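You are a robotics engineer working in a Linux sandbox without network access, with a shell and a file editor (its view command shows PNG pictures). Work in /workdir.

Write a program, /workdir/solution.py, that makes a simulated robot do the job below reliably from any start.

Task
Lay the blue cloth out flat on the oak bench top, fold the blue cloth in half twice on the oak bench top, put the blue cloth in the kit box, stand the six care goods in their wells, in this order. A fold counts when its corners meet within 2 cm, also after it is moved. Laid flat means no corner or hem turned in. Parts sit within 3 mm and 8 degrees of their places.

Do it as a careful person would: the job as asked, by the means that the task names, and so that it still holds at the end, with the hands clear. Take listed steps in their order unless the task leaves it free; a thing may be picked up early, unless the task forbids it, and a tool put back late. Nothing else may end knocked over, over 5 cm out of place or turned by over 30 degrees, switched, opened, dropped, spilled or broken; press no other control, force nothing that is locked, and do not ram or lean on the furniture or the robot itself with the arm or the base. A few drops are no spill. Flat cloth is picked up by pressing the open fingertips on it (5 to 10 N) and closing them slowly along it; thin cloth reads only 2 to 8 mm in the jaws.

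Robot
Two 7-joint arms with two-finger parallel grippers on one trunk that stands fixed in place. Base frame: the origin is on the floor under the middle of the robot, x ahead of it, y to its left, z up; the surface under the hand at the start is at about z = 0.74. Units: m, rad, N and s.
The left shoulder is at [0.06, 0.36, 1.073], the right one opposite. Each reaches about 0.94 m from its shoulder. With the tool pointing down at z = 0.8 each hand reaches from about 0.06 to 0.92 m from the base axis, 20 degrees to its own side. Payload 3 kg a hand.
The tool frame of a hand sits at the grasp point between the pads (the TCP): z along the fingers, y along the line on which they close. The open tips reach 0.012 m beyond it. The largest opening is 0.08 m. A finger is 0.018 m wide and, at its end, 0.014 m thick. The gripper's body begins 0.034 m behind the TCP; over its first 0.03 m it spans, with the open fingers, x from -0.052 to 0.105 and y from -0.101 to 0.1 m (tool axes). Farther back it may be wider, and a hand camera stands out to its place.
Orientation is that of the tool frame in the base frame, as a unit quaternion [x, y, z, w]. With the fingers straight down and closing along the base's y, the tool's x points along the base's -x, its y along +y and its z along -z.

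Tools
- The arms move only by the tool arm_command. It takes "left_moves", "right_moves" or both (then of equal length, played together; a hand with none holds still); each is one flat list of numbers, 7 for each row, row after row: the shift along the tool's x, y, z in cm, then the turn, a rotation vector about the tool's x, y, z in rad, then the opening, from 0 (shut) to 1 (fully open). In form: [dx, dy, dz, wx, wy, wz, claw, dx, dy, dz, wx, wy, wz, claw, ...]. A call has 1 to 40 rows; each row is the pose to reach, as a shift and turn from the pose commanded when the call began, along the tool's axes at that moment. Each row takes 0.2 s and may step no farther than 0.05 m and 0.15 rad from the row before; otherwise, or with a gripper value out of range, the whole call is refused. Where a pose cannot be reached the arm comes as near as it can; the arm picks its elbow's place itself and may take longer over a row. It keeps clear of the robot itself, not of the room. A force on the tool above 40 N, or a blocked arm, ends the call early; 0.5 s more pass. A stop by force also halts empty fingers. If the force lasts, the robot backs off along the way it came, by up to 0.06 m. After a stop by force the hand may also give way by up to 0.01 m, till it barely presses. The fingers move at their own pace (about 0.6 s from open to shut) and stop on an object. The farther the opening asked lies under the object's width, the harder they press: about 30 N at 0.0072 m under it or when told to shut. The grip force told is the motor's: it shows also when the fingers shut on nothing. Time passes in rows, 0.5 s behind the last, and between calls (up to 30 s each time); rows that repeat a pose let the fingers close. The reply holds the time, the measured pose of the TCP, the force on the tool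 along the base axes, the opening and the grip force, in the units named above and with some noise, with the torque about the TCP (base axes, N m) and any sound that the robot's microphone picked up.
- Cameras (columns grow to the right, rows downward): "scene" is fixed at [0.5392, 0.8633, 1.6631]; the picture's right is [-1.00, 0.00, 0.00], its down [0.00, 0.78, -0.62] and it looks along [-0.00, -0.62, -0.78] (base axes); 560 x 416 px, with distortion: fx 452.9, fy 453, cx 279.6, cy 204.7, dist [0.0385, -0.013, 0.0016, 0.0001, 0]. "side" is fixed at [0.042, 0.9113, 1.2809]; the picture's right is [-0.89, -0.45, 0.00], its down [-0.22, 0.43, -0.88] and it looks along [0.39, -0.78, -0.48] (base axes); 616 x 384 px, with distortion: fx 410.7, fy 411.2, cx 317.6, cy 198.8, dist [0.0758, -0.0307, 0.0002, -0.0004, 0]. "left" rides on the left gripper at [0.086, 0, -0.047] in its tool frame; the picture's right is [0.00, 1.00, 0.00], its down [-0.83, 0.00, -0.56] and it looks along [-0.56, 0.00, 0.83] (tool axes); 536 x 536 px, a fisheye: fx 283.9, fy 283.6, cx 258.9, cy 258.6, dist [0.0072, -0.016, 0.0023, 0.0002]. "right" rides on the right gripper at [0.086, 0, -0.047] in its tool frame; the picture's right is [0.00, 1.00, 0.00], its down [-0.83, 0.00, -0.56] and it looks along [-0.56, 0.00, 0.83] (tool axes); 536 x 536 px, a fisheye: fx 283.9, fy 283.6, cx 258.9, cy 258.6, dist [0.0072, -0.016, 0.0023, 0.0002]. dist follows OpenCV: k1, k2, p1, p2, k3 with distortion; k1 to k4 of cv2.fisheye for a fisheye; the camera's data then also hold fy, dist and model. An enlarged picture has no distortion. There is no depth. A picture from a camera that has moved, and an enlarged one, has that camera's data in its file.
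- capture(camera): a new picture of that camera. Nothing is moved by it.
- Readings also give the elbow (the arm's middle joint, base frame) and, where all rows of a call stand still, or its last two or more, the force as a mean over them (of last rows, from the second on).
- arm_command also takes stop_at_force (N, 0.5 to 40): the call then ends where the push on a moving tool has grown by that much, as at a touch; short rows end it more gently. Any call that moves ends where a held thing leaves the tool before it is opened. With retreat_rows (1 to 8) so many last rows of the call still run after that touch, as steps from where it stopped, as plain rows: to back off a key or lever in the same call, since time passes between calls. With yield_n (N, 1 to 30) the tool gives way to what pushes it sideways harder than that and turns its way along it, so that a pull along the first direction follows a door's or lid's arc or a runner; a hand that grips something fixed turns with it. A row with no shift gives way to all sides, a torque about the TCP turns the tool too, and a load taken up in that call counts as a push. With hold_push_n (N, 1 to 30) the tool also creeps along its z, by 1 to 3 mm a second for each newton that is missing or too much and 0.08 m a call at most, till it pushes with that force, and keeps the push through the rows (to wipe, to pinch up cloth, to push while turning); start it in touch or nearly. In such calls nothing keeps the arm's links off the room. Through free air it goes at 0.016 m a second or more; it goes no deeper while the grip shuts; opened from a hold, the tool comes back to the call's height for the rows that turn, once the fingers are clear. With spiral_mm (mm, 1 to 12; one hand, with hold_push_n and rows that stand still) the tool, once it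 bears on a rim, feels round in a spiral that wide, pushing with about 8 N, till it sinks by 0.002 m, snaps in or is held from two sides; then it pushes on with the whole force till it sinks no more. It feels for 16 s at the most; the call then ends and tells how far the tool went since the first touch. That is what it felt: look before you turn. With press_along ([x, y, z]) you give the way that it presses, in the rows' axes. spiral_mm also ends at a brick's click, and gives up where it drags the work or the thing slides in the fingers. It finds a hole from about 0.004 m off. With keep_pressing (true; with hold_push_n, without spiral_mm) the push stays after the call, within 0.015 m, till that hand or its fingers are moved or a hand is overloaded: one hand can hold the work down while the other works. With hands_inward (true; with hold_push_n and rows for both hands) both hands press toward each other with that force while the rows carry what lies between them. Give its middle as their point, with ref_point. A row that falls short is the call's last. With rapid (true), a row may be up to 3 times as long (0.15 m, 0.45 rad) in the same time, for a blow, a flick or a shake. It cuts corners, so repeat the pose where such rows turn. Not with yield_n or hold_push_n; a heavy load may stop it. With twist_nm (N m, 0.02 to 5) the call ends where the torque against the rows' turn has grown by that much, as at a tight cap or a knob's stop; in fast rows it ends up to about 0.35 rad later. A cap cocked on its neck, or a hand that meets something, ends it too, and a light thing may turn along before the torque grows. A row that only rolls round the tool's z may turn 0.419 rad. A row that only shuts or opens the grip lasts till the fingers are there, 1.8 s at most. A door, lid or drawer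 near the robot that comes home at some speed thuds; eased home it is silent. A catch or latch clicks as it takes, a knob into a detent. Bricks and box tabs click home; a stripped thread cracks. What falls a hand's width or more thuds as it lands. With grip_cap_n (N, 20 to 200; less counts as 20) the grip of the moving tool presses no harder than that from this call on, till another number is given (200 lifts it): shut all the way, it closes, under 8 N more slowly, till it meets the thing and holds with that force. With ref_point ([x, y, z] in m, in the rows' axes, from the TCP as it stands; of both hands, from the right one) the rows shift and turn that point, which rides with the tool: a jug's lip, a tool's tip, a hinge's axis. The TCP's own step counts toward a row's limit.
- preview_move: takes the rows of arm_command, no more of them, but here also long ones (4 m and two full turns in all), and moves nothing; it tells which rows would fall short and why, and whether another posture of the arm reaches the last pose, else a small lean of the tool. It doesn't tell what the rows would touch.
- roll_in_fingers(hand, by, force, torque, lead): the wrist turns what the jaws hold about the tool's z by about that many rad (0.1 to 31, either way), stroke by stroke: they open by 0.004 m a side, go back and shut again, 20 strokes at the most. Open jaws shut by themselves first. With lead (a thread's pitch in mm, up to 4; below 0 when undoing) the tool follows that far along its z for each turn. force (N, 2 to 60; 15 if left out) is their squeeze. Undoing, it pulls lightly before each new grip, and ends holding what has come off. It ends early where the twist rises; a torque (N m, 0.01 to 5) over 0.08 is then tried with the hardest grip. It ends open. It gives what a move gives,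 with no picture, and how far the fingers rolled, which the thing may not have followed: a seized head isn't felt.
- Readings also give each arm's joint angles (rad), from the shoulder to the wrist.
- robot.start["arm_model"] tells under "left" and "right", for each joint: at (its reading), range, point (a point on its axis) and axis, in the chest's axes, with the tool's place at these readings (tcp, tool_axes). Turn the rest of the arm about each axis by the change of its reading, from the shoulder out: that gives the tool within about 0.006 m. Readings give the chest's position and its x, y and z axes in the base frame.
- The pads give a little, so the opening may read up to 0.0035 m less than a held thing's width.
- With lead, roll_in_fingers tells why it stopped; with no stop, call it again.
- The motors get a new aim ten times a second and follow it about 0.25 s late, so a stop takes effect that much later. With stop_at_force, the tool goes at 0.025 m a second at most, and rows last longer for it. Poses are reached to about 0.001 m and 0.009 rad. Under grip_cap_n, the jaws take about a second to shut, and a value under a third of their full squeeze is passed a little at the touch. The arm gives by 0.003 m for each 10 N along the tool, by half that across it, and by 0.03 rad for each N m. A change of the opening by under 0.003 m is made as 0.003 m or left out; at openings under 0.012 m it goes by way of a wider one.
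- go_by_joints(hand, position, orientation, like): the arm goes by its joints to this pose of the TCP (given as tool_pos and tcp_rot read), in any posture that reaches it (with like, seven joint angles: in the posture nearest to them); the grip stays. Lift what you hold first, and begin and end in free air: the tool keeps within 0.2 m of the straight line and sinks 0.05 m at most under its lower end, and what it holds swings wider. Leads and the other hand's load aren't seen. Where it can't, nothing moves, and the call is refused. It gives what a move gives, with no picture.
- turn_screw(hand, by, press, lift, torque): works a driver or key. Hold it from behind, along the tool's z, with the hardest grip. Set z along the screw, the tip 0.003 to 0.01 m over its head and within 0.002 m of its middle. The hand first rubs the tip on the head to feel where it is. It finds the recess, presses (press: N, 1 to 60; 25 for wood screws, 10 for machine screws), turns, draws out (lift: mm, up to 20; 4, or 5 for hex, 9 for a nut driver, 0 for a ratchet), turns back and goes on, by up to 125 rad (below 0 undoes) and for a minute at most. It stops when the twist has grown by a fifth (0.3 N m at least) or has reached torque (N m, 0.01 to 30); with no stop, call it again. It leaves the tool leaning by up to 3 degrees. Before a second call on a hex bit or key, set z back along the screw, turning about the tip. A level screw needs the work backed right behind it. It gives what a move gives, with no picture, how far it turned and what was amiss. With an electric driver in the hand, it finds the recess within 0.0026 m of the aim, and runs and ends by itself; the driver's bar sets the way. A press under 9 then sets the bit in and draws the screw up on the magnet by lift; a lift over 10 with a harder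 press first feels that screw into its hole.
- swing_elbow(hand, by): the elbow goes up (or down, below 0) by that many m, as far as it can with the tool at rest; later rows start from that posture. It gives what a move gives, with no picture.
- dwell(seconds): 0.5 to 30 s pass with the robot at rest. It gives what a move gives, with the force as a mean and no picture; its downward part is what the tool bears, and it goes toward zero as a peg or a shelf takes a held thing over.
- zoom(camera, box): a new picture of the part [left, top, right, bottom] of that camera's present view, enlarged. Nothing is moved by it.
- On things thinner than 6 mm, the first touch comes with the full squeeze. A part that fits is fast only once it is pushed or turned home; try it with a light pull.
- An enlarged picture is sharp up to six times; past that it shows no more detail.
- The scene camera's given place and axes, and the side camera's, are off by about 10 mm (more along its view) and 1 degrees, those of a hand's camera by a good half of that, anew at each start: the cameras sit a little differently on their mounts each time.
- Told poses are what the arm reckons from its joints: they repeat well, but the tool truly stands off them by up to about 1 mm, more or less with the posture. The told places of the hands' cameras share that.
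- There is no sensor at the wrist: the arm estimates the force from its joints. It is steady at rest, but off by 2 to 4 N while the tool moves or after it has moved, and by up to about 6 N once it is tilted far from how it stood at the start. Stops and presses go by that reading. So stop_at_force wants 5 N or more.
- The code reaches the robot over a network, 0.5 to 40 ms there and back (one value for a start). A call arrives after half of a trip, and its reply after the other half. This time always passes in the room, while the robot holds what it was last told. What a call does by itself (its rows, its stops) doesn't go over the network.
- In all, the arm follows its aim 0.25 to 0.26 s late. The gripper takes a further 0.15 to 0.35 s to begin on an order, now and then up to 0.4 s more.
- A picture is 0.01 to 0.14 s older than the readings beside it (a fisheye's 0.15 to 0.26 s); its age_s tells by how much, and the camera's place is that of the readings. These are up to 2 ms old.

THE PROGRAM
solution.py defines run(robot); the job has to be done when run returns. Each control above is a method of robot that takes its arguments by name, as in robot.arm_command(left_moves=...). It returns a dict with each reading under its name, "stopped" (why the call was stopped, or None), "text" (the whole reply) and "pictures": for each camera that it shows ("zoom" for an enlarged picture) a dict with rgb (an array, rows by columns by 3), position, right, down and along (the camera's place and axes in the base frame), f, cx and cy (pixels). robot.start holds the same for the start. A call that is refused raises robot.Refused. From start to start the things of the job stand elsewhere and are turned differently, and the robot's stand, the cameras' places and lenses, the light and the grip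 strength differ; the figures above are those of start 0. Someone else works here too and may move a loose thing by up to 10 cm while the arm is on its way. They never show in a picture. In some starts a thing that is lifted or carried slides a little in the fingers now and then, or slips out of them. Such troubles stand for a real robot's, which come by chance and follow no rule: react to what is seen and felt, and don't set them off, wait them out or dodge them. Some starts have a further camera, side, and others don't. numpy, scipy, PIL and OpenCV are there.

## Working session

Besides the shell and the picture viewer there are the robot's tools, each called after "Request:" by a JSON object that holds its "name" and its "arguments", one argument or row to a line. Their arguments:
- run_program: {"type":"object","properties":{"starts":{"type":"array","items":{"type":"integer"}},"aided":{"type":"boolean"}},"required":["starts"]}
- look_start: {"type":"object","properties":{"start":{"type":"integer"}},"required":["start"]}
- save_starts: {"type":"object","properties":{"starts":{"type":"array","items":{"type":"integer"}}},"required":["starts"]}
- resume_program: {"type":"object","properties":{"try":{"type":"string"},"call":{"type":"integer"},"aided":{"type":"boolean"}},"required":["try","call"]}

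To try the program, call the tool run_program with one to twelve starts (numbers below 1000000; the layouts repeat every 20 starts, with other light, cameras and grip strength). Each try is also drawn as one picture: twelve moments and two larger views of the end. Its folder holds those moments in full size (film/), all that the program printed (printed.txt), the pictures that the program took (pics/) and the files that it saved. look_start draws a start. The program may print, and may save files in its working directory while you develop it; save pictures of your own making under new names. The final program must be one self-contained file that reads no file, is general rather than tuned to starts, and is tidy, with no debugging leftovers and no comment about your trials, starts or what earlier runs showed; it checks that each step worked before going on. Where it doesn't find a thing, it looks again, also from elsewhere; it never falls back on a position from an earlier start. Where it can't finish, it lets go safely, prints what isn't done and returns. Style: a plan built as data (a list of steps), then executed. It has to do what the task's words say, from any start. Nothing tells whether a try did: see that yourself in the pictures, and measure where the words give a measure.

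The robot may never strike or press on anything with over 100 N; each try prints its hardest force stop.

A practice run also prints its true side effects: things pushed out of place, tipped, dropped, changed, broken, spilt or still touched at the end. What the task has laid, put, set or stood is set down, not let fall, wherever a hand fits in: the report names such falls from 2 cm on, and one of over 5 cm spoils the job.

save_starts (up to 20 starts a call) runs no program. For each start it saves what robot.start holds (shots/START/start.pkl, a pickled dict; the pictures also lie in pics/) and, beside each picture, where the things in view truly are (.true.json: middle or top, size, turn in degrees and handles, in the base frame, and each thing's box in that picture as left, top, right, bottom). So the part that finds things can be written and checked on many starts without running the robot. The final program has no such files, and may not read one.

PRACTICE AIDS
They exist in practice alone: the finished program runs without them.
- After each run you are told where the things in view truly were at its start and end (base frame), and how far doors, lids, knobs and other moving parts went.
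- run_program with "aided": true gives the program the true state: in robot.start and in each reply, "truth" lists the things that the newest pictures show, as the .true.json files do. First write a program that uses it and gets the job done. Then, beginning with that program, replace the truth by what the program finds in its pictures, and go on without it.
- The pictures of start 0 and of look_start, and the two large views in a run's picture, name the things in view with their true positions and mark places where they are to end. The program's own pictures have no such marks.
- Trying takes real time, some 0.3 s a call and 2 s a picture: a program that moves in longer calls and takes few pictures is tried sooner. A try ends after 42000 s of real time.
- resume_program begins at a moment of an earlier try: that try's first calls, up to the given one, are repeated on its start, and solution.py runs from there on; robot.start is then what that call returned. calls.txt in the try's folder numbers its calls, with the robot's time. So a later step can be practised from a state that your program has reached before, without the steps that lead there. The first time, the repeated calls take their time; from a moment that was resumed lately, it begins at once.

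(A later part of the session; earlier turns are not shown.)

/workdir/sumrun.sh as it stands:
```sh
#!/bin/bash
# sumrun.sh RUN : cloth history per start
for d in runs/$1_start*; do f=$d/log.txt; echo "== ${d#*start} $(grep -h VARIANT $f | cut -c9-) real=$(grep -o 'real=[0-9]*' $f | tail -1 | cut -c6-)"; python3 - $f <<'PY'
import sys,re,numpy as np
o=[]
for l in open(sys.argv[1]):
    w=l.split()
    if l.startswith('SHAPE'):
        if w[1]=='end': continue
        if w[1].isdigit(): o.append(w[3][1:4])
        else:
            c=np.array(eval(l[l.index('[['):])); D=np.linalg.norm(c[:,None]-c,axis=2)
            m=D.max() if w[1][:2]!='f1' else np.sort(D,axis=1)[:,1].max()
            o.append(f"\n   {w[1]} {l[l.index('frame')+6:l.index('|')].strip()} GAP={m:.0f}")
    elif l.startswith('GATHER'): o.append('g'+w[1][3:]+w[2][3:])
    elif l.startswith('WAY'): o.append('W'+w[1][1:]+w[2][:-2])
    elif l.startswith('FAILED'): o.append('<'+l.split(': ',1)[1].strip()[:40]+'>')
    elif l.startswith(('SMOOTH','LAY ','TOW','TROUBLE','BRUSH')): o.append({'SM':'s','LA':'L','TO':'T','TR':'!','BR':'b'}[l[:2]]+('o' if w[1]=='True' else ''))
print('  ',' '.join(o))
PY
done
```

```bash
cd /workdir && ./sumrun.sh 120 | cut -c1-420; python3 t68.py 120
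```

```text
== 181 limit=50,loop=1 real=3006
   .25 L .58 L .72 b .75 b .75 b .75 Lo .77 b .77 b .78 L ! .71 L .83 b .89 L .85 b .89 b .92 Lo .77 b .82 L .97 s .00 s .00 W1 
   f1 [146 292] miss 6 GAP=17 
   f2 [146 148] miss 10 GAP=21 
   sm [147 147] miss 11 GAP=19 
   f3 [148 148] miss 10 GAP=20 
   box [148 153] miss 15 GAP=22 .25 T .24 L .32 L .87 b .91 b .90 Lo .74 b .73 b .74 L .96 s .96 s .97 W1 
   f1 [144 296] miss 11 GAP=16 
   f2 [149 152] miss 11 GAP=24 
   sm [148 152] miss 10 GAP=23 
   f3 [146 153] miss 11 GAP=23 
   box [151 158] miss 25 GAP=30 <the cloth has not stayed folded> .25 T .42 L .47 L .49 L .53 L .68 L .91 b .94 Lo .74 L .97 b .97 s .98
== 182 limit=50,loop=1 real=3148
   .24 L ! .24 L .50 L .56 L .87 b .90 s .97 s .97 s .97 W-1 
   f1 [144 291] miss 5 GAP=8 
   f2 [145 146] miss 11 GAP=14 
   sm [146 147] miss 11 GAP=12 
   f3 [145 148] miss 8 GAP=12 
   box [147 148] miss 24 GAP=12 <the cloth has not stayed folded> .23 T .25 L .35 L .44 L .77 L .82 L .84 L .92 s .90 s .90 s .89 b .89 Lo .75 b .79 b .8 L .95 s .96 s .96 s .97 W-1 
   f1 [144 292] miss 6 GAP=5 
   f2 [145 147] miss 9 GAP=11 
   sm [144 148] miss 8 GAP=8 
   f3 [144 149] miss 9 GAP=9 
   box [147 148] miss 22 GAP=6 <the cloth has not stayed folded> .23 T .34 L .3 L .32 L ! .31 L .36 To .25 L .31 L .58
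== 183 limit=50,loop=1 real=3198
   .23 T .27 L .56 L .92 b .95 s .96 s .95 s .97 s .97 W1 
   f1 [144 288] miss 6 GAP=18 
   f2 [144 145] miss 6 GAP=18 
   sm [145 145] miss 5 GAP=13 
   f3 [145 146] miss 5 GAP=15 
   box [143 151] miss 11 GAP=18 .25 T .37 L .36 L .70 L .85 b .84 b .75 L .82 b .90 b .87 b .77 Lo .8 b .8 b .72 L .79 L .96 s .96 s .97 s .98 W-1 
   f1 [143 292] miss 6 GAP=8 
   f2 [146 146] miss 7 GAP=30 
   sm [145 147] miss 6 GAP=20 
   f3 [146 146] miss 9 GAP=20 
   box [145 146] miss 14 GAP=22 .22 T .33 L .45 L .69 L .69 L .91 L .91 b .93 L .93 b .95 s .96 s .96 W-1 
   f1 [143 292] miss 6 GAP=18 
   f2 [144 145] miss 6 GAP=23 
   sm [145 146] miss 6 GAP=15 
   f3 [144 146] miss 6 GAP=15 
   box [144 144] miss 19 GAP=20
== 184 limit=50,loop=1 real=3036
   .30 L .53 L .74 b .79 b .79 L .87 b .90 L .87 b .89 Lo .76 b .74 L .95 b .97 L .97 b .97 Lo .83 b .88 b .88 L .93 b .93 s .99 s .99 s .99 s .99 W1 
   f1 [145 291] miss 8 GAP=24 
   f2 [145 149] miss 7 GAP=21 
   sm [145 149] miss 8 GAP=11 
   f3 [144 146] miss 10 GAP=12 
   box [140 141] miss 21 GAP=18 .22 T .31 L .43 L ! .40 L .59 L .88 b .92 b .93 L .92 s .86 s .93 s .84 L ! .82 Lo .72 L .97 s .97 s .98 W1 
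   f1 [146 292] miss 6 GAP=8 
   f2 [146 149] miss 7 GAP=16 
   sm [145 150] miss 7 GAP=14 
   f3 [146 152] miss 9 GAP=16 
   box [142 146] miss 14 GAP=14 .22 T .26 L .74
== 185 limit=50,loop=1 real=3014
   .30 L .41 L ! .43 L .47 L .42 L .43 To .23 L .22 L .25 L .36 L .59 L .93 b .94 Lo .76 b .81 L .85 Lo .76 b .81 L ! .71 L ! .23 L .23 L .25 L .35 To .28 L .29 L .49 L ! .44 L .68 L .73 b .77 L .85 b .87 b .88 Lo .73 b .83 L .92 b .93
== 186 limit=50,loop=1 real=3038
   .23 L .67 L .92 b .92 Lo .79 b .81 L .90 s .96 s .97 W-1 
   f1 [146 294] miss 7 GAP=11 
   f2 [146 147] miss 6 GAP=9 
   sm [146 147] miss 6 GAP=9 
   f3 [147 148] miss 6 GAP=9 
   box [144 153] miss 14 GAP=15 .25 T .33 L .29 L .42 L .75 L .91 b .93 L .93 b .94 Lo .78 b .81 b .86 L .95 s .98 s .98 W-1 
   f1 [143 295] miss 9 GAP=18 
   f2 [145 149] miss 9 GAP=26 
   sm [143 148] miss 9 GAP=20 
   f3 [143 150] miss 8 GAP=20 
   box [149 150] miss 10 GAP=18 .24 T .34 L .39 L .31 L .42 L .44 L .55 L .83 b .84 b .85 Lo .80 b .78 L .92
== 187 limit=50,loop=1 real=3012
   .29 L .44 L .74 L ! .70 L .90 b .93 b .93 L .95 b .95 s .95 L .94 b .96 s .95 Lo .76 b .81 b .82 L .97 s .97 s .98 W-1 
   f1 [146 294] miss 4 GAP=10 
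   f2 [147 150] miss 9 GAP=12 
   sm [148 151] miss 9 GAP=12 
   f3 [148 153] miss 10 GAP=13 
   box [146 152] miss 10 GAP=14 .24 T .38 L .48 L .53 L .48 L .50 L .75 L ! .42 L .42 L .76 L .79 L .81 b .86 L .82 L .83 Lo .73 b .77 L .92 s .93 b .94 L .89 s .89 b .89 Lo .78 L .92
== 188 limit=50,loop=1 real=3031
   .29 L .77 L .95 s .97 s .98 s .98 W-1 
   f1 [144 295] miss 8 GAP=10 
   f2 [145 147] miss 6 GAP=14 
   sm [146 146] miss 5 GAP=13 
   f3 [146 146] miss 5 GAP=12 
   box [146 147] miss 10 GAP=18 .24 T .31 L .49 L .78 L .97 s .97 s .98 W-1 
   f1 [144 296] miss 10 GAP=7 
   f2 [145 149] miss 10 GAP=16 
   sm [147 149] miss 11 GAP=15 
   f3 [146 147] miss 9 GAP=15 
   box [148 150] miss 26 GAP=12 <the cloth has not stayed folded> .23 T .25 L ! .24 L .34 L .48 L .75 L .84 b .85 b .84 L .83 L .94 s .88 s .92 s .88 s .92 Lo .77 b .78 L .85 b .87 Lo .80 b ! .80 L .93 b ! .93 Lo .77
== 189 limit=50,loop=1 real=3091
   .3 L .46 L .76 L ! .75 L .90 s .96 b .96 s .97 W-1 
   f1 [144 292] miss 6 GAP=44 
   f2 [145 147] miss 5 GAP=41 
   sm [145 147] miss 6 GAP=33 
   f3 [146 148] miss 5 GAP=33 
   box [147 151] miss 19 GAP=38 .22 T .35 L .56 L ! .53 L .44 L .53 L .36 To .43 L .46 L .89 b .92 Lo .74 L .93 s .92 b .94 b .94 Lo .81 b .85 L .93 s .95 s .96 s .96 s .96 Lo .69 b .68 L .87 L .93 s .96 s .96 W1 
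   f1 [144 290] miss 5 GAP=11 
   f2 [147 147] miss 6 GAP=25 
   sm [145 147] miss 6 GAP=9 
   f3 [147 148] miss 6 GAP=9 
   box [142 147] miss 21 GAP=17 .23 T .29 L .42
== 190 limit=50,loop=1 real=3013
   .27 L .43 L .83 b .84 L .93 b .93 s .95 s .96 s .96 W1 
   f1 [143 292] miss 7 GAP=18 
   f2 [146 146] miss 5 GAP=15 
   sm [145 146] miss 5 GAP=11 
   f3 [145 148] miss 5 GAP=11 
   box [144 150] miss 12 GAP=13 .23 T .38 L ! ! ! ! ! ! .34 L ! .33 L .38 L .59 L .73 b .76 L .86 L .82 L .89 b .92 Lo .74 b .77 L ! .70 b .77 L .90 L ! .84 b .90 L .91 b .92 Lo .74 b .80 b .81 L .95 s .97 s .97 W1 
   f1 [144 292] miss 7 GAP=15 
   f2 [146 148] miss 6 GAP=19 
   sm [146 147] miss 6 GAP=14 
   f3 [146 147] miss 6 GAP=12 
   box [148 149] miss 19 GAP=16 .23 T .42
== 193 limit=50,loop=1 real=3061
   .27 L .58 L .93 s .86 b .88 b ! .88 Lo .68 b .75 L .49 L .88 b .89 b .92 Lo .78 b .75 b .75 L .92 s .68 L .92 s .94 s .96 s .96 s .96 W-1 
   f1 [144 289] miss 7 GAP=15 
   f2 [144 145] miss 6 GAP=12 
   sm [144 146] miss 5 GAP=11 
   f3 [144 147] miss 7 GAP=10 
   box [143 144] miss 17 GAP=12 .20 T .32 L .32 L .52 L .78 L ! .35 L .48 L .83 L .86 b .90 b .80 Lo .78 b .84 L .95 s .97 s .97 s .97 s .97 W1 
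   f1 [145 294] miss 7 GAP=13 
   f2 [144 146] miss 7 GAP=8 
   sm [144 147] miss 6 GAP=8 
   f3 [146 147] miss 5 GAP=8 
   box [146 148] miss 11 GAP=17
== 195 limit=50,loop=1 real=3340
   .25 T .23 L .86 b .86 L .96 s .01 s .01 W1 
   f1 [147 293] miss 4 GAP=8 
   f2 [145 149] miss 6 GAP=16 
   sm [146 149] miss 6 GAP=13 
   f3 [145 148] miss 6 GAP=14 
   box [144 144] miss 16 GAP=13 <the cloth is not inside the box> .23 T .25 L .39 L .69 b .83 b .85 Lo .72 b .74 L .96 s .97 s .98 W-1 
   f1 [146 294] miss 6 GAP=10 
   f2 [148 150] miss 9 GAP=15 
   sm [148 150] miss 9 GAP=14 
   f3 [148 150] miss 7 GAP=14 
   box [145 148] miss 20 GAP=22 .22 T .41 L .41 L .52 L .44 L .81 L .93 s .99 s .99 W1 
   f1 [145 294] miss 4 GAP=6 
   f2 [144 147] miss 5 GAP=9 
   sm [144 147] miss 5 GAP=8 
   f3 [146 146] miss 3 GAP=9 
   box [146 149] miss 15 GAP=20 .23 T .39 L .56 L .98 s .98 s .98 W1 
   f1 [145 293] miss 8 GAP=16 
   f2 [147 149] miss 10 GAP=19 
   sm [147 148] miss 10 GAP=17 
   f3 [147 149] miss 11 GAP=18 
   box [ 79 128] miss 29 GAP=66 <the cloth is not inside the box> .09
120_start181 1 f2   21 [9, -9, 0]      [-5, 7, 0]      [9, 4, 16]     
120_start181 1 sm   19 [-9, 9, 0]      [5, -4, 0]      [-7, 1, 11]    
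120_start181 1 f3   19 [9, -9, 0]      [-4, 5, 0]      [9, 0, 13]     
120_start181 1 box  22 [7, -2, 2]      [-3, 14, 2]     [13, 9, 15]    
120_start181 1 f2   24 [3, -3, 0]      [-13, 12, 10]   [-3, -2, 8]    
120_start181 1 sm   23 [-3, 3, 0]      [14, -12, 6]    [4, 3, 6]      
120_start181 1 f3   23 [4, -3, 0]      [-13, 11, 8]    [-1, -3, 7]    
120_start181 1 box  30 [8, 1, 1]       [-8, 24, 11]    [6, 12, 10]    
120_start182 -1 f2   14 [2, -2, 0]      [-10, -1, 0]    [0, 1, 10]     
120_start182 -1 sm   12 [-2, -2, 0]     [-2, 10, 0]     [1, 1, 7]      
120_start182 -1 f3   12 [1, -2, 0]      [-10, -2, 0]    [-1, 0, 8]     
120_start182 -1 box  12 [0, 1, 0]       [-8, -1, 1]     [2, 0, 7]      
120_start182 -1 f2   11 [0, -2, 1]      [-6, -5, 3]     [-4, 0, 10]    
120_start182 -1 sm    9 [-3, 1, 1]      [-6, 6, 3]      [-1, 5, 6]     
120_start182 -1 f3    9 [-1, -2, 1]     [-7, -5, 3]     [-5, 0, 6]     
120_start182 -1 box   6 [1, 2, 1]       [-3, -1, 2]     [-1, 4, 4]     
120_start183 1 f2   18 [-3, -2, 0]     [-4, -1, 1]     [0, 2, 17]     
120_start183 1 sm   13 [3, 2, 0]       [4, 4, 1]       [1, 0, 13]     
120_start183 1 f3   15 [-3, -2, 0]     [-3, -3, 1]     [1, 0, 14]     
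120_start183 1 box  18 [-3, 2, 2]      [1, 8, 3]       [5, 11, 14]    
120_start183 -1 f2   30 [2, -3, 0]      [-5, -2, 11]    [20, 13, 18]   
120_start183 -1 sm   20 [-3, -2, 0]     [-3, 5, 9]      [0, -8, 18]    
120_start183 -1 f3   20 [2, -2, 0]      [-4, -2, 11]    [9, 0, 18]     
120_start183 -1 box  22 [3, 1, 1]       [-3, 3, 10]     [11, 7, 18]    
120_start183 -1 f2   23 [0, -2, 3]      [-5, 3, 5]      [3, 7, 22]     
120_start183 -1 sm   15 [-1, 1, 1]      [1, 5, 2]       [5, 2, 14]     
120_start183 -1 f3   15 [-1, -1, 0]     [-5, 1, 2]      [-1, 5, 14]    
120_start183 -1 box  20 [0, 1, 2]       [0, 7, 4]       [5, 13, 15]    
120_start184 1 f2   21 [-2, -4, 0]     [2, -1, 1]      [3, -3, 20]    
120_start184 1 sm   11 [2, 4, 0]       [-1, 7, 0]      [-1, 5, 10]    
120_start184 1 f3   12 [-2, -3, 0]     [1, -5, 0]      [2, -4, 11]    
120_start184 1 box  17 [-1, 1, 1]      [4, 8, 2]       [7, 10, 12]    
120_start184 1 f2   16 [-1, -4, 3]     [0, -8, 12]     [2, -8, 14]    
120_start184 1 sm   14 [1, 4, 2]       [1, 9, 8]       [-2, 10, 10]   
120_start184 1 f3   16 [-1, -4, 3]     [-1, -10, 8]    [2, -11, 11]   
120_start184 1 box  14 [-1, 1, 3]      [3, -2, 10]     [7, -2, 12]    
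120_start186 -1 f2    9 [5, -1, 7]      [0, 2, 6]       [1, 3, 8]      
120_start186 -1 sm    9 [-1, -5, 6]     [2, 0, 5]       [2, -1, 9]     
120_start186 -1 f3    9 [3, -2, 6]      [-1, 2, 5]      [0, 2, 9]      
120_start186 -1 box  15 [5, 4, 7]       [3, 10, 5]      [7, 10, 9]     
120_start186 -1 f2   26 [-5, -5, 2]     [-4, -10, 1]    [17, -3, 15]   
120_start186 -1 sm   20 [-6, 4, 1]      [-11, 4, 0]     [-9, 0, 18]    
120_start186 -1 f3   20 [-5, -5, 1]     [-5, -10, 0]    [1, -9, 18]    
120_start186 -1 box  17 [-1, 1, 3]      [0, -5, 2]      [3, -2, 17]    
120_start187 -1 f2   12 [0, -1, 2]      [-6, -10, 4]    [2, -9, 8]     
120_start187 -1 sm   12 [-1, 0, 2]      [-10, 6, 3]     [-10, -2, 7]   
120_start187 -1 f3   13 [-1, -1, 2]     [-6, -9, 3]     [3, -10, 8]    
120_start187 -1 box  14 [1, 3, 3]       [-1, -6, 4]     [10, -6, 8]    
120_start188 -1 f2   14 [1, -2, 2]      [-4, 0, 4]      [5, 4, 12]     
120_start188 -1 sm   13 [-2, -1, 2]     [0, 4, 4]       [4, -5, 11]    
120_start188 -1 f3   12 [2, -2, 2]      [-3, 0, 4]      [5, 4, 10]     
120_start188 -1 box  18 [2, 1, 3]       [4, 2, 3]       [14, 6, 9]     
120_start188 -1 f2   16 [-5, -4, 4]     [-9, -8, 10]    [-6, 0, 12]    
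120_start188 -1 sm   15 [-5, 5, 3]      [-10, 10, 5]    [-4, 6, 9]     
120_start188 -1 f3   14 [-5, -5, 2]     [-10, -9, 4]    [-6, -4, 9]    
120_start188 -1 box  12 [-3, 0, 2]      [-6, -4, 4]     [1, 5, 9]      
120_start189 -1 f2   42 [0, -2, 0]      [-2, -3, 11]    [27, 27, 9]    
120_start189 -1 sm   33 [-3, 1, 0]      [-3, 3, 9]      [14, -14, 24]  
120_start189 -1 f3   33 [-1, -3, 0]     [-4, -3, 9]     [14, 14, 24]   
120_start189 -1 box  38 [3, 2, 1]       [1, 8, 9]       [25, 19, 22]   
120_start189 1 f2   25 [-4, -3, 3]     [0, -4, 5]      [10, 6, 22]    
120_start189 1 sm    9 [4, 3, 2]       [1, 5, 3]       [-1, 3, 8]     
120_start189 1 f3    9 [-3, -4, 2]     [-1, -3, 4]     [1, 0, 9]      
120_start189 1 box  17 [-4, 4, 8]      [-1, 11, 6]     [2, 12, 12]    
120_start190 1 f2   15 [0, -4, 0]      [-2, -2, 0]     [-2, -2, 15]   
120_start190 1 sm   10 [-1, 4, 0]      [3, 5, 0]       [4, 3, 9]      
120_start190 1 f3   11 [1, -4, 0]      [-3, -5, 0]     [-3, -4, 10]   
120_start190 1 box  13 [0, 1, 2]       [4, 4, 2]       [8, 5, 9]      
120_start190 1 f2   19 [0, -5, 8]      [-6, -3, 7]     [-3, 0, 19]    
120_start190 1 sm   14 [1, 6, 3]       [7, 5, 2]       [5, 4, 12]     
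120_start190 1 f3   12 [-2, -6, 2]     [-7, -4, 1]     [-5, -3, 11]   
120_start190 1 box  16 [0, -2, 8]      [-2, 4, 5]      [1, 7, 14]     
120_start193 -1 f2   12 [-3, 0, 1]      [-3, -4, 8]     [-3, 8, 8]     
120_start193 -1 sm   11 [0, 3, 1]       [-4, 3, 7]      [7, 4, 6]      
120_start193 -1 f3   10 [-3, 0, 1]      [-3, -4, 7]     [-2, 6, 6]     
120_start193 -1 box  12 [-2, 3, 0]      [3, 3, 5]       [6, 9, 5]      
120_start193 1 f2    8 [4, 0, 4]       [-4, -1, 6]     [-1, 4, 7]     
120_start193 1 sm    8 [-3, 0, 3]      [4, 2, 5]       [1, -2, 6]     
120_start193 1 f3    8 [4, 0, 4]       [-4, -1, 6]     [0, 3, 7]      
120_start193 1 box  17 [3, 7, 5]       [-4, 10, 6]     [-1, 16, 6]    
120_start195 1 f2   16 [-5, -6, 1]     [-5, -9, 6]     [0, -6, 15]    
120_start195 1 sm   13 [5, 6, 1]       [5, 10, 3]      [2, 8, 10]     
120_start195 1 f3   14 [-3, -6, 1]     [-3, -10, 4]    [1, -8, 11]    
120_start195 1 box  13 [-2, 0, 3]      [0, 3, 4]       [6, 5, 10]     
120_start195 -1 f2   15 [0, -5, 4]      [4, -13, 6]     [6, -7, 10]    
120_start195 -1 sm   14 [-6, 0, 3]      [-13, -4, 4]    [-8, -6, 8]    
120_start195 -1 f3   14 [0, -6, 3]      [3, -13, 4]     [5, -9, 8]     
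120_start195 -1 box  22 [3, 0, 5]       [8, -3, 5]      [20, -1, 9]    
120_start195 1 f2    9 [2, -2, 0]      [-2, 2, 6]      [4, 4, 6]      
120_start195 1 sm    8 [-2, 2, 0]      [1, -1, 6]      [-4, -3, 6]    
120_start195 1 f3    9 [2, -2, 0]      [0, 0, 6]       [6, 2, 6]      
120_start195 1 box  20 [7, 1, 1]       [6, 8, 6]       [16, 11, 5]    
120_start195 1 f2   19 [-6, -8, 2]     [-7, -11, 3]    [0, 3, 14]     
120_start195 1 sm   17 [7, 7, 1]       [7, 11, 1]      [2, -3, 10]    
120_start195 1 f3   18 [-7, -8, 1]     [-6, -12, 1]    [-1, 3, 10]    
120_start195 1 box  66 [-18, -17, 0]   [6, 22, -1]     [-12, 46, 20]  
f2 [[-0.0, -3.0, 2.0], [-4.0, -3.0, 5.0], [4.0, 2.0, 13.0]] [[3.0, 2.0, 2.0], [4.0, 6.0, 4.0], [8.0, 7.0, 5.0]]
sm [[-1.0, 2.0, 1.0], [-0.0, 4.0, 4.0], [0.0, 0.0, 10.0]] [[4.0, 3.0, 1.0], [6.0, 5.0, 3.0], [5.0, 5.0, 4.0]]
f3 [[-0.0, -3.0, 1.0], [-4.0, -4.0, 4.0], [1.0, -1.0, 11.0]] [[3.0, 2.0, 2.0], [4.0, 5.0, 3.0], [5.0, 6.0, 4.0]]
box [[1.0, 1.0, 3.0], [-0.0, 5.0, 5.0], [8.0, 7.0, 11.0]] [[3.0, 2.0, 2.0], [4.0, 7.0, 3.0], [6.0, 6.0, 4.0]]
```

```bash
cd /workdir && cat dev/hooks.py dev/res.py dev/full.py dev/x.py; cat queue.txt; ls; ls tries 2>/dev/null | tail -3
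```

```text
# ================= development hooks
import time as _time, pickle as _pickle
_T0=_time.time(); _N=[0,0]; _ARMS=[None]; TAG=['']
_print=print
def log(*a):
    with open('log.txt','a') as f, np.printoptions(precision=4,suppress=True,linewidth=200): _print(*a,file=f)
def truth(name):
    for t in _ARMS[0].readings.get('truth') or []:
        if t['name']==name: return t
_TR={}
_call=Arms.call
def _logged(self,control,**kw):
    _ARMS[0]=self
    try: r=_call(self,control,**kw)
    except Trouble as e:
        log('REFUSED',control,e); raise
    _N[0]+=1
    for t in r.get('truth') or []: _TR[t['name']]=t
    if control in('capture','zoom'):
        _N[1]+=1; cam=kw['camera']; c=truth('blue cloth')
        _pickle.dump({'pic':r['pictures'][cam if control=='capture' else 'zoom'],'cloth':c,'mount':self.mount.get(cam),'truth':r.get('truth'),'st':{k:v for k,v in self.readings.items() if k not in('pictures','text','truth')}},open(f'snap{_N[1]:03d}_{TAG[0]}_{cam}.pkl','wb'))
        log(f'#{_N[0]} snap{_N[1]} {cam} {TAG[0]}',(c.get('own_corners'),c.get('lies_open'),c.get('top_z')) if c else '')
    else:
        hs=[h for h in HANDS if h+'_moves' in kw or kw.get('hand')==h]
        n=max([len(kw.get(h+'_moves',[]))//7 for h in HANDS])
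        msg=f"#{_N[0]} {control if control!='arm_command' else ''} n={n} {({k:v for k,v in kw.items() if 'moves' not in k and k not in('like','position','orientation','press_along')}) or ''} real={_time.time()-_T0:.0f} clk={r.get('clock')}"
        if control=='preview_move': msg+=' '+r['text']
        else:
            for h in hs: msg+=f" {h[0].upper()}={np.round(self.pose(h)[:6],4).tolist()} F={r.get(h+'_force')} o={r.get(h+'_opening')} g={r.get(h+'_gripper_force')} e={r.get(h+'_elbow')[1]} q3={r.get(h+'_joint angles')[2]}"
            if r.get('stopped'): msg+=' STOP '+str(r['stopped'])[:200]
            extra=[l for l in r['text'].split('\n') if any(w in l for w in('short','reach','sound','heard','limit','left the')) and not r.get('stopped')]
            if extra: msg+='\nTEXT '+' | '.join(extra)[:400]
        log(msg)
    return r
Arms.call=_logged
_STARTS={(0.6581,0.2306):0,(0.4804,0.0669):1,(0.483,0.0473):2,(0.5956,0.2632):3,(0.676,0.1743):4,(0.5148,0.1834):5,(0.4802,0.0689):6,(0.5914,0.1984):7,(0.4807,0.2654):8,(0.5423,0.1109):9,(0.6035,0.1539):10,(0.6719,0.0375):11,(0.5235,0.2892):12,(0.5981,0.2269):13,(0.5152,0.0684):14,(0.603,0.1384):15,(0.4085,-0.0387):16,(0.4698,0.2728):17,(0.6165,0.19):18,(0.4077,0.0501):19}
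def start_id(robot):
    p=np.array(robot.start['left_tool_pos'][:2]); return min(_STARTS.items(),key=lambda kv:np.linalg.norm(p-kv[0]))[1]
def thing(robot,name):
    return [t for t in robot.start['truth'] if t['name']==name][0]

def report(tag,s=None):
    t=_TR['blue cloth']; c=np.array(t['own_corners'])
    log('SHAPE',tag,*(('area',round(s.area/CLOTH_SIDE**2,3),'frame',np.int32(norm(np.array(s.sides))*1000),'miss',int(s.missing*1000),*((np.int32(s.spans(1)*1000),np.int32(s.spans(2)[:2]*1000)) if s.is_nearly_square() else ()),*(('tips',[round(t.short*1000) for t in s.tips()]) if s.lies_open() else ())) if s else ()),'| open',t['lies_open'],'top',t['top_z'],np.int32([1000*norm(c[i]-c[j]) for i,j in((0,1),(1,2),(2,3),(3,0),(0,2),(1,3))]),np.int32(np.round((c-c.mean(0))*1000)).tolist())
def rebuild(robot,base,gaps=None):
    import glob,re
    a=Arms(robot); room=Room(a); d=f'/workdir/runs/{base}'
    for h in HANDS: a.mount[h]=_pickle.load(open(sorted(glob.glob(f'{d}/snap*see*_{h}.pkl'))[-1],'rb'))['mount']
    l=[l for l in open(d+'/log.txt') if l.startswith('edges')][0]; v=np.array(list(map(float,re.findall(r'-?\d+\.\d*',l))))
    room.edges,room.bay,room.work=v[:4],v[4:6],v[6:8]; a.walls=(v[1]+.005,v[2]-.005)
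    room.wells={g:room.bay+[0,-.145] for g in GOODS}
    for f in sorted(glob.glob(f'{d}/snap*.pkl')):
        for t in _pickle.load(open(f,'rb'))['truth'] or []: _TR[t['name']]=t
    room.goods={g:np.array(_TR[g.name]['centre'][:2]) for g in GOODS}
    C=Cloth(a,room); C.shape=True
    a.asked_gap={h:a.gap(h) if a.gap(h)>.01 else 0.0 for h in HANDS}
    return a,room,C
def variant():
    import fcntl
    with open('/workdir/queue.txt','r+') as f:
        fcntl.flock(f,fcntl.LOCK_EX); L=f.read().strip().split('\n'); f.seek(0); f.truncate(); f.write('\n'.join(L[1:]))
    log('VARIANT',L[0]); return eval('dict('+L[0]+')')
import sys as _sys
V={}
def minutes(): return (_time.time()-_T0)/60
def safely(fn,*a,**k):
    try: fn(*a,**k)
    except Late: raise
    except Exception as e: log('HOOKERR',repr(e))
def after(owner,name,fn):
    f=getattr(owner,name) if owner else globals()[name]
    def g(*a,**k):
        r=f(*a,**k); safely(fn,r,*a,**k); return r
    setattr(owner,name,g) if owner else globals().__setitem__(name,g)
def before(owner,name,fn):
    f=getattr(owner,name)
    def g(*a,**k): safely(fn,*a,**k); return f(*a,**k)
    setattr(owner,name,g)
def found(good,p):
    t=_TR.get(good.name)
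    if t: log('found',good.name,'stands' if stands(p) else 'lies','fit',round(p.fit,2),'err',np.round((middle_of_good(good,p)-t['centre'])*1000,1),'tilt',t.get('tilt'),round(np.degrees(np.arccos(p.axis[2]))),'yaw',t.get('yaw'),round(np.degrees(heading(p.axis))))
_K=[0]; _ACT=['']
def _seen(s,*a,**k):
    who=_sys._getframe(3).f_code.co_name; up=_sys._getframe(4).f_code.co_name
    tag={'fold_first':'f1','check_stowed':'box','check_pack':{'fold_second':'f2','smooth_pack':'sm'}.get(up,'f3')}.get(who)
    if not tag: tag=_K[0]; _K[0]+=1
    if 'blue cloth' in _TR: report(tag,s)
after(Cloth,'see',_seen)
after(Room,'survey',lambda r,s:log('edges',s.edges,'bay',s.bay,'work',s.work))
after(None,'locate',lambda r,v,g,*a:found(g,r))
after(None,'fit_slide',lambda r,v,g,f:log('slide',round((r.foot-f)[2]*1000),'fit',round(r.fit,2)))
after(Room,'follow_box',lambda r,*a,**k:log('follow',r))
after(None,'fit_level',lambda r,s,p:_sys._getframe(3).f_code.co_name=='hover_over' and found(s[0].good,r))
before(Goods,'grip',lambda s,pl,p,h:log('pick',h.good.name,np.array(p[:6]),h[1:]))
before(Goods,'release',lambda s:log('release',np.array(s.arms.pose('right')[:3])))
before(Cloth,'check_hold',lambda s,hs:log('hold',{h:s.arms.gap(h) for h in hs}))
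before(Spreader,'stroke',lambda s,e:_ACT.__setitem__(0,('BRUSH ' if max(t.short for t in e)>BLUNT else 'SMOOTH ')+str([round(t.short*1000) for t in e])+f' D={norm(e[0].xy-e[1].xy)*1000:.0f}'))
after(Room,'measure_left_edge',lambda r,s,v:log('RES edge',s.edges[3],np.round(_TR['blue cloth']['own_corners'],3).tolist()))
before(Spreader,'tow',lambda s,sh,aloft:_ACT.__setitem__(0,f'TOW {aloft}'))
before(Spreader,'stretch_and_lay',lambda s,sh,p,o:_ACT.__setitem__(0,f'LAY {o} {s.stalls}'))
def _down(s,poses,*a): log(_ACT[0] or 'DOWN',[np.array(p[:4]) for p in (poses or {}).values()]); _ACT[0]=''
before(Cloth,'come_down',_down)
def _curls(r,s):
    c=np.array(_TR['blue cloth']['own_corners']); log('CURLS',[(int(round(1000*k)),int(round(1000*(c[np.argmin(norm(c[:,:2]-xy)),2]-.74)))) for k,xy in r])
after(Cloth,'curls',_curls)
after(Folder,'hem_from',lambda r,*a:log('HEM',round(r*1000),np.int32((np.array(_TR['blue cloth']['own_corners'])[:,1]-a[1][1])*1000)))
def print(*a): _print(*a); log('TROUBLE' if a[0].startswith('while') else 'FAILED' if a[0].startswith('could') else 'RESULT',*a)
class Late(BaseException): pass
def _way(r,s,l): log("WAY",r)
after(Folder,"lower_side",_way)
def _late(*a):
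    if minutes()>V.get('limit',85): raise Late
before(Spreader,'rehang',_late); before(Spreader,'stroke',_late)
def traced(plan):
    def act(step):
        log('STEP',step.name,'call',_N[0]); TAG[0]='see_'+'-'.join(step.name.split()[:3:2]+step.name.split()[-1:]); step.action()
    return [s._replace(action=partial(act,s)) for s in plan]
def topple(a,room,G,C,seed):
    R='right'; rng=np.random.default_rng(seed)
    s=C.see(); poses=C.pinch_one('left',[Spot(s.middle,0.,.05)],(0,.5,-.5,1,-1)); C.pinch(poses); a.go(C.carry(poses,[(s.middle,.2,0),(room.work+[0,.38],.1,0),(room.work+[0,.38],.04,0)])); a.set_gap(['left'],.05)
    for k,g in enumerate(GOODS):
        TAG[0]='top'
        try:
            G.pick(g,G.find(g)); p=a.pose(R); xy=xy_of(p)+(room.wells[g]-xy_of(p))*rng.uniform(.2,1.1); xy[0]=max(xy[0],room.edges[0]+.15)
            a.reach(within_reach(R,pitched(xy,.85,p.yaw,.5,0.))); a.set_gap([R],.07); a.call('dwell',seconds=2); a.look(R); log('LYING',_TR[g.name])
        except Trouble as e: log('TOPPLE',e)
def run(robot):
    V.update(variant()); globals().update({k:v for k,v in V.items() if k.isupper()}); a=Arms(robot); plan=make_plan(a); room=plan[0].action.__self__; G=plan[-2].action.__self__; C=plan[7].action.__self__.cloth; plan=traced(plan)
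    try:
        if V.get('topple'): execute(plan[:1]); topple(a,room,G,C,V['topple']); log('UNDONE',execute(plan[-8:-1]))
        elif V.get('loop'):
            execute(plan[:7])
            while True: log('UNDONE',execute(plan[7:-8])); _late()
        elif V.get('quick'): execute(plan[:1]); C.see(); log('UNDONE',execute(plan[-3:-2]))
        else: log('UNDONE',execute(plan))
    except Late: log('LATE')
    a.travel({h:parked(h) for h in HANDS}); a.call('capture',camera='scene')
    for g in GOODS: t=_TR[g.name]; log('END',g.name,t['centre'],t.get('tilt'),np.round((t['centre'][:2]-room.wells[g])*1000))
    report('end')
def _late2(*a):
    if minutes()>V.get('limit',85)+12: raise Late
before(Goods,'stand_in_well',_late2)
def run(robot):
    V.update(variant()); g=V.get; globals().update({k:v for k,v in V.items() if k.isupper()}); a,room,C=rebuild(robot,g('base','077_start136')); F=Folder(C); room.look_at_box=lambda:None
    TAG[0]='see'; cam=[h for h in HANDS if h in robot.start['pictures']]; cam=cam[0] if len(cam)==1 else g('cam','left'); s=C.shape=C.outline_in(a.look(cam)); report('pre',s)
    F.closed=np.array([np.sign(s.centre[0]-np.mean(_TR['blue cloth']['own_corners'],0)[0]),0]); F.length=norm(np.subtract(*F.open_corners())); log('RES closed',F.closed,F.length,F.lane())
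    for n in g('steps',('slide_over_edge','fold_second','smooth_pack','bring_to_box','stow')):
        if isinstance(n,float): globals()['OVER_PACK']=n; n='smooth_pack'
        try: log('CALL',n,_N[0]); getattr(F,n)()
        except Trouble as e:
            log('TROUBLE',e)
            if 'lie on' not in str(e): break
build.sh
cam.py
dev
g_cloth_before_two.py
kin.py
lg.sh
lint.py
m1.txt
m2.txt
mock.py
mock2.py
mounts6.pkl
odd.sh
off.py
pics
queue.txt
r.sh
rr.sh
rs.sh
runs
seq.sh
sh2.py
sheet.py
shots
solution.py
src
src_037
src_053
src_060
src_065
src_077
src_100
src_110
src_117b
src_old
start0
sumrun.sh
sumstarts.py
t1.py
t10.py
t11.py
t12.py
t13.py
t14.py
t15.py
t16.py
t17.py
t18.py
t19.py
t2.py
t20.py
t21.py
t22.py
t23.py
t24.py
t25.py
t26.py
t27.py
t28.py
t29.py
t3.py
t30.py
t31.py
t32.py
t33.py
t34.py
t35.py
t36.py
t37.py
t38.py
t39.py
t39b.py
t4.py
t40.py
t41.py
t42.py
t43.py
t44.py
t45.py
t46.py
t47.py
t48.py
t49.py
t5.py
t50.py
t51.py
t52.py
t53.py
t54.py
t55.py
t56.py
t57.py
t58.py
t59.py
t6.py
t60.py
t61.py
t62.py
t63.py
t64.py
t65.py
t66.py
t67.py
t68.py
t69.py
t7.py
t70.py
t71.py
t72.py
t73.py
t74.py
t8.py
t9.py
v
```

```bash
cd /workdir && cat src/e_room.py; cat t68.py t60.py
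```

```text
# ---------------------------------------------------------------- what is where

BAY_FROM_WELLS = 0.145          # from the middle of the wells to the middle of the cloth's compartment
BAY_SIDE = 0.182
BOX_TOP_Z = 0.766


class Room:
    """The bench, the box, the goods and the bystanders, as last seen."""

    def __init__(self, arms):
        self.arms = arms
        self.edges = None           # near x, far x, right y, left y
        self.wells = {}             # good -> place of its well
        self.bay = None             # middle of the cloth's compartment
        self.goods = {}             # good -> place
        self.seated = set()
        self.bystanders = np.zeros((0, 4))
        self.work = None            # middle of the square on which the cloth is worked

    def survey(self):
        """Looks over the bench with both hands, and calibrates their cameras on its edges."""
        arms = self.arms
        views = {h: [arms.look(h)] for h in HANDS}
        for x, y, yaw, height in ((0.54, 0.30, 0.0, 0.42), (0.62, 0.24, np.pi / 2, 0.29), (0.53, 0.26, np.pi, 0.39)):
            arms.travel({h: view_pose(h, (x, y * SIDE[h]), -SIDE[h] * yaw, height) for h in HANDS}, rest=1)
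            for h in HANDS:
                views[h].append(arms.look(h))
        arms.mount, self.edges = calibrate(views)
        arms.walls = (self.edges[1] + 0.005, self.edges[2] - 0.005)
        views = views["left"] + views["right"]
        self.measure_box(self.find_box(views[4:]))
        self.look_for_goods(views)
        self.bystanders = self.find_bystanders(views)
        left_of_box = self.bay[1] + BAY_SIDE / 2 + 0.055 + CLOTH_SIDE / 2
        well_out = np.clip(self.bystanders[:, 0].min(initial=1.0) - 0.25, 0.55, 0.58)
        self.work = np.array([max(self.edges[0] + 0.04 + CLOTH_SIDE / 2, well_out), max(left_of_box, 0.08)])

    def measure_left_edge(self, view):
        """Measures the bench's left edge anew, close to the camera that took this picture."""
        places = view.places(edge_pixels(view, self.edges * [-1, 1, -1, 1], 3), BENCH_Z)
        near = places[np.abs(places[:, 0] - view.origin[0]) < 0.2]
        if len(near) < 10:
            raise Trouble("the bench's left edge is not in view")
        self.edges[3] = np.median(near[:, 1])

    def look_down(self, xy, yaw, height, lean=0.3):
        """A picture of the right hand's camera from over this place."""
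        self.arms.reach(view_pose("right", xy, yaw, height, lean), within=0.06, rest=1)
        return self.arms.look("right")

    def find_box(self, views):
        """Roughly where the wells are, in these views or else in closer ones."""
        closer = (self.look_down((self.edges[0] + x, y), 0.0, 0.27) for y in (-0.4, -0.2, 0.0) for x in (0.2, 0.35))
        for view in chain(views, closer):
            wells = find_wells(view, self.edges[[0, 2]], self.edges[[1, 3]], 0.001)
            if len(wells) >= 4:
                return np.median(wells[:, :2], axis=0)
        raise Trouble("the wells are not in view")

    def measure_box(self, around):
        """Looks at the wells from several sides, which also refines the right camera's mount."""
        arms, views, sightings = self.arms, [], []
        arms.park_left()
        for yaw, back in ((np.pi, 0.0), (np.pi / 2, 0.0), (0.0, 0.0), (0.0, 0.07), (np.pi / 4, 0.02), (2.3, 0.04)):
            arms.reach(pitched(around - back * unit(yaw), 0.91, yaw, 0), within=0.06, rest=1)
            view = arms.look("right")
            wells = find_wells(view, around - 0.22, around + 0.22)
            if len(wells) == len(GOODS):
                around = wells[:, :2].mean(0)
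                views.append(view)
                sightings.append(wells)
            if len(views) == 4:
                break
        if len(views) < 3:
            raise Trouble("the six wells were not seen from several sides")
        arms.mount["right"], places = refine_mount(views, sightings, arms.mount["right"])
        self.wells = dict(zip(sorted(GOODS, key=lambda good: good.width), places))
        across = np.linalg.svd(places - places.mean(0))[2][1]
        bays = places.mean(0) + BAY_FROM_WELLS * np.array([across, -across])
        colours = sum(warmth(view.sample(view.colour, at_height(bays[None], BENCH_Z))[0]) for view in views)
        self.bay = bays[np.argmin(colours)]

    def find_bystanders(self, views, grain=0.005):
        """Posts round whatever hides the oak from every view, besides the cloth, the box and the goods."""
        low, high = self.edges[[0, 2]] + 0.02, self.edges[[1, 3]] - 0.02
        plans = np.array([view.plan(low, high, BENCH_Z, grain) for view in views])
        oak = (warmth(plans) > 0.12) & (warmth(plans) < 0.42)
        blue = (warmth(plans) < -0.12) & (plans[..., 1] > plans[..., 0])
        disc = cv2.getStructuringElement(cv2.MORPH_ELLIPSE, (9, 9))
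        cloth = cv2.dilate((~oak.any(0) & (blue.sum(0) > 1)).astype(np.uint8), disc)
        hidden = cv2.morphologyEx((~oak.any(0) & (cloth == 0)).astype(np.uint8), cv2.MORPH_OPEN, disc)
        known = np.array([self.bay, self.wells_middle(), *self.goods.values()])
        rims = [rim[::2] for rim, _ in outlines(hidden, low, grain) if norm(rim.mean(0) - known).min() > 0.08]
        return np.array([[*xy, 0.006, BENCH_Z + 0.10] for rim in rims for xy in rim]).reshape(-1, 4)

    def wells_middle(self):
        return np.mean(list(self.wells.values()), axis=0)

    def box_heading(self):
        return heading(self.wells_middle() - self.bay)

    def follow_box(self, view, least=1):
        """Moves the box, as remembered, onto the empty wells in this view. Returns how far, or None if too few show."""
        seen = find_wells(view, self.wells_middle() - 0.2, self.wells_middle() + 0.2)
        empty = [good for good in GOODS if good not in self.seated]
        known = np.array([self.wells[good] for good in empty]).reshape(-1, 2)
        alike = np.abs(seen[:, 2:] - [good.width + WELL_PLAY for good in empty]) < 0.003
        options = []
        for (i, k), turn in product(np.argwhere(alike), np.arange(-0.6, 0.61, 0.02)):
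            moved = turned(known - known[k], turn) + seen[i, :2]
            near = alike * np.maximum(0.005 - norm(seen[:, None, :2] - moved), 0)
            change = 0.01 * norm(moved - known).mean() + 0.005 * abs(turn)
            options.append((near.sum() - change, turn, np.argwhere(near > 0).tolist()))
        _, turn, pairs = max(options, default=(0, 0, []))
        if len(pairs) < least:
            return None
        now, before = (places[index, :2] for places, index in zip((seen, known), np.transpose(pairs)))

        def follow(xy):
            return turned(xy - before.mean(0), turn) + now.mean(0)

        self.bay = follow(self.bay)
        self.wells = {good: follow(xy) for good, xy in self.wells.items()}
        self.wells.update({empty[k]: seen[i, :2] for i, k in pairs})
        self.goods.update({good: self.wells[good] for good in self.seated})
        return norm(now - before).max()

    def look_at_box(self):
        """Finds the box again while its wells are empty."""
        for yaw, height in ((np.pi / 2, 0.26), (0.0, 0.36), (np.pi, 0.36)):
            if self.follow_box(self.look_down(self.wells_middle(), yaw, height), least=4) is not None:
                return
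        raise Trouble("the box is not to be seen")

    def look_for_goods(self, views, goods=GOODS):
        """Updates the places of the goods that these views show; returns those that they don't."""
        found = {good: find_good(views, good, self.edges) for good in goods}
        self.goods.update({good: xy for good, xy in found.items() if xy is not None})
        return [good for good, xy in found.items() if xy is None]

    def overview(self, good):
        """Looks for the loose goods from high up, and from elsewhere too, until this one has been seen."""
        near, (_, y) = self.edges[0], self.wells_middle()
        last = self.goods.get(good, self.bay)
        self.arms.park_left()
        for xy, yaw, height in (((max(near + 0.22, 0.5), y + 0.05), 0.0, 0.37), ((near + 0.25, y + 0.3), 0.0, 0.37),
                                (last - [0.08, 0], 0.0, 0.26), ((near + 0.15, y + 0.1), np.pi / 2, 0.37),
                                (last + [0, 0.08], np.pi / 2, 0.26), ((near + 0.3, y - 0.05), np.pi, 0.37)):
            view = self.look_down(xy, yaw, height, 0.4)
            if good not in self.look_for_goods([view], [g for g in GOODS if g not in self.seated]):
                return
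        raise Trouble(f"the {good.name} is not to be seen")

    def beyond_box(self, xy):
        """How far outside the box's rim that is; below 0 inside."""
        along, across = turned(xy - self.bay, -self.box_heading())
        return max(abs(across), -along, along - 0.11) - 0.097

    def by_box(self, xy):
        """Whether a fallen good there may rest on the box, or lean on it."""
        return self.beyond_box(xy) < 0.03

    def floors_at(self, xy):
        """The heights on which a good may stand about there."""
        in_bay = (xy - self.bay) @ unit(self.box_heading()) < BAY_SIDE / 2
        inside = [BENCH_Z + 0.005, BENCH_Z + 0.012] if in_bay else [WELL_FLOOR_Z, INSERT_Z]
        return [BENCH_Z] * int(self.beyond_box(xy) > -0.008) + inside * int(self.beyond_box(xy) < 0.003)

    def floor_under(self, good, point):
        """The height down to which the fingers may go at this point on the axis of a fallen good."""
        posts = self.posts(but=good)
        tops = posts[(norm(posts[:, :2] - point[:2]) < 0.015) & (posts[:, 3] < point[2] + 0.004), 3]
        seen = point[2] - good.width / 2 + 0.002
        raised = self.by_box(point[:2]) and seen > tops.max(initial=BENCH_Z) + 0.005
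        return seen if raised else tops.max(initial=BENCH_Z)

    def posts(self, but=None):
        """Everything that stands on the bench, as upright posts."""
        rows = [[*xy, good.width / 2, BENCH_Z + good.height + 0.004 * (good in self.seated)]
                for good, xy in self.goods.items() if good != but]
        for u, v in product(np.arange(-0.09, 0.201, 0.01), np.arange(-0.09, 0.091, 0.01)):
            rim = max(-u, abs(v), u - 0.11) > 0.085
            if rim or u > 0.085:
                rows.append([*(self.bay + turned((u, v), self.box_heading())), 0.006, BOX_TOP_Z if rim else INSERT_Z])
        return np.concatenate([rows, self.bystanders])

    def clearance(self, pose, but=None):
        posts = self.posts(but)
        return clearance(pose, posts[norm(posts[:, :2] - xy_of(pose)) < 0.16], self.arms.walls)

    def goods_clearance(self, pose):
        posts = self.posts()
        return clearance(pose, posts[posts[:, 3] > BOX_TOP_Z], self.arms.walls)

    def in_cloths_way(self, xy):
        """Whether a good there would stand on the work square, or between it and the box."""
        return xy[1] > self.work[1] - 0.26 or (abs(xy[0] - self.bay[0]) < 0.12 and xy[1] > self.bay[1] - 0.09)

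import glob,re,sys,numpy as np,collections
# per-ply offsets (towards 2nd fold, towards 1st fold, up) from the bottom ply
R=collections.defaultdict(list)
for f in sorted(sum((glob.glob(f'runs/{r}_*/log.txt') for r in sys.argv[1:]),[])):
    C=None; order=None; last=None
    for l in open(f):
        if ' snap' in l and '([[' in l: C=np.array(eval(l[l.index('([[')+1:l.index(']]')+2]))
        if l.startswith('WAY'):
            s=np.sign(float(re.findall(r'-?\d+',l)[0])); c=C-C.mean(0); low=s*c[:,0]>0; left=c[:,1]>0
            order=[int(np.flatnonzero(m)[0]) for m in (low&~left,~low&~left,~low&left,low&left)]; last=None
        if l.startswith('SHAPE') and l.split()[1] in('f2','f3','box','sm') and order:
            tag=l.split()[1]
            if tag==last=='box': continue
            last=tag
            if tag=='f2': u,v=np.array([0,1.]),np.array([s,0.])
            else: u,v=(np.array([-1.,0]),np.array([0,-1.])) if s<0 else (np.array([0,-1.]),np.array([-1.,0]))
            if tag!='f2' and s<0: u,v=np.array([-1.,0]),np.array([0,-1.])
            d=(C[order]-C[order[0]])*1000; o=np.c_[d[:,:2]@u,d[:,:2]@v,d[:,2]][1:]; gap=np.linalg.norm(d[:,None]-d,axis=2).max()
            if gap<60: R[tag].append(o)
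            print(f[5:17],int(s),tag.ljust(3),f'{gap:3.0f}',' '.join(str(np.int32(np.round(x)).tolist()).ljust(15) for x in o))
for k,a in R.items(): print(k,np.round(np.mean(a,0)).tolist(),np.round(np.std(a,0)).tolist())
from off import *
# t60.py cols px halfsize(m) run/start:n,n : enhanced plan views round the cloth
cols=int(sys.argv[1]); N=int(sys.argv[2]); h=float(sys.argv[3]); ims=[]
for a in sys.argv[4:]:
    r,_,ns=a.partition(':'); run=f'runs/{r.replace("/","_start")}'
    for n in ns.split(','):
        d=load(glob.glob(run+f'/snap{int(n):03d}*.pkl')[0]); v=S.View(d['pic'],d['mount']); v.colour=np.float32(d['pic']['rgb'])
        C=np.array(d['cloth']['own_corners']); c=np.array(d['cloth']['centre'][:2]); g=2*h/N
        p=v.plan(c-h,c+h,.743,g)[:N,:N]; m=np.median(p[N//2-30:N//2+30,N//2-30:N//2+30].reshape(-1,3),0); p=np.ascontiguousarray(np.clip((p-m)*2.5+[90,130,190],0,255).astype(np.uint8)[::-1,::-1])
        for i in np.argsort(C[:,2]):
            q=N-1-(C[i,:2]-c+h)/g; cv2.circle(p,(int(q[1]),int(q[0])),2,(255,0,0),-1); cv2.putText(p,f'{(C[i,2]-.74)*1000:.0f}',(int(q[1])+3,int(q[0])),0,.35,(255,255,255),1)
        cv2.putText(p,f'{r}:{n}',(4,14),0,.5,(0,0,0),1); ims.append(p)
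grid(ims,cols)
```

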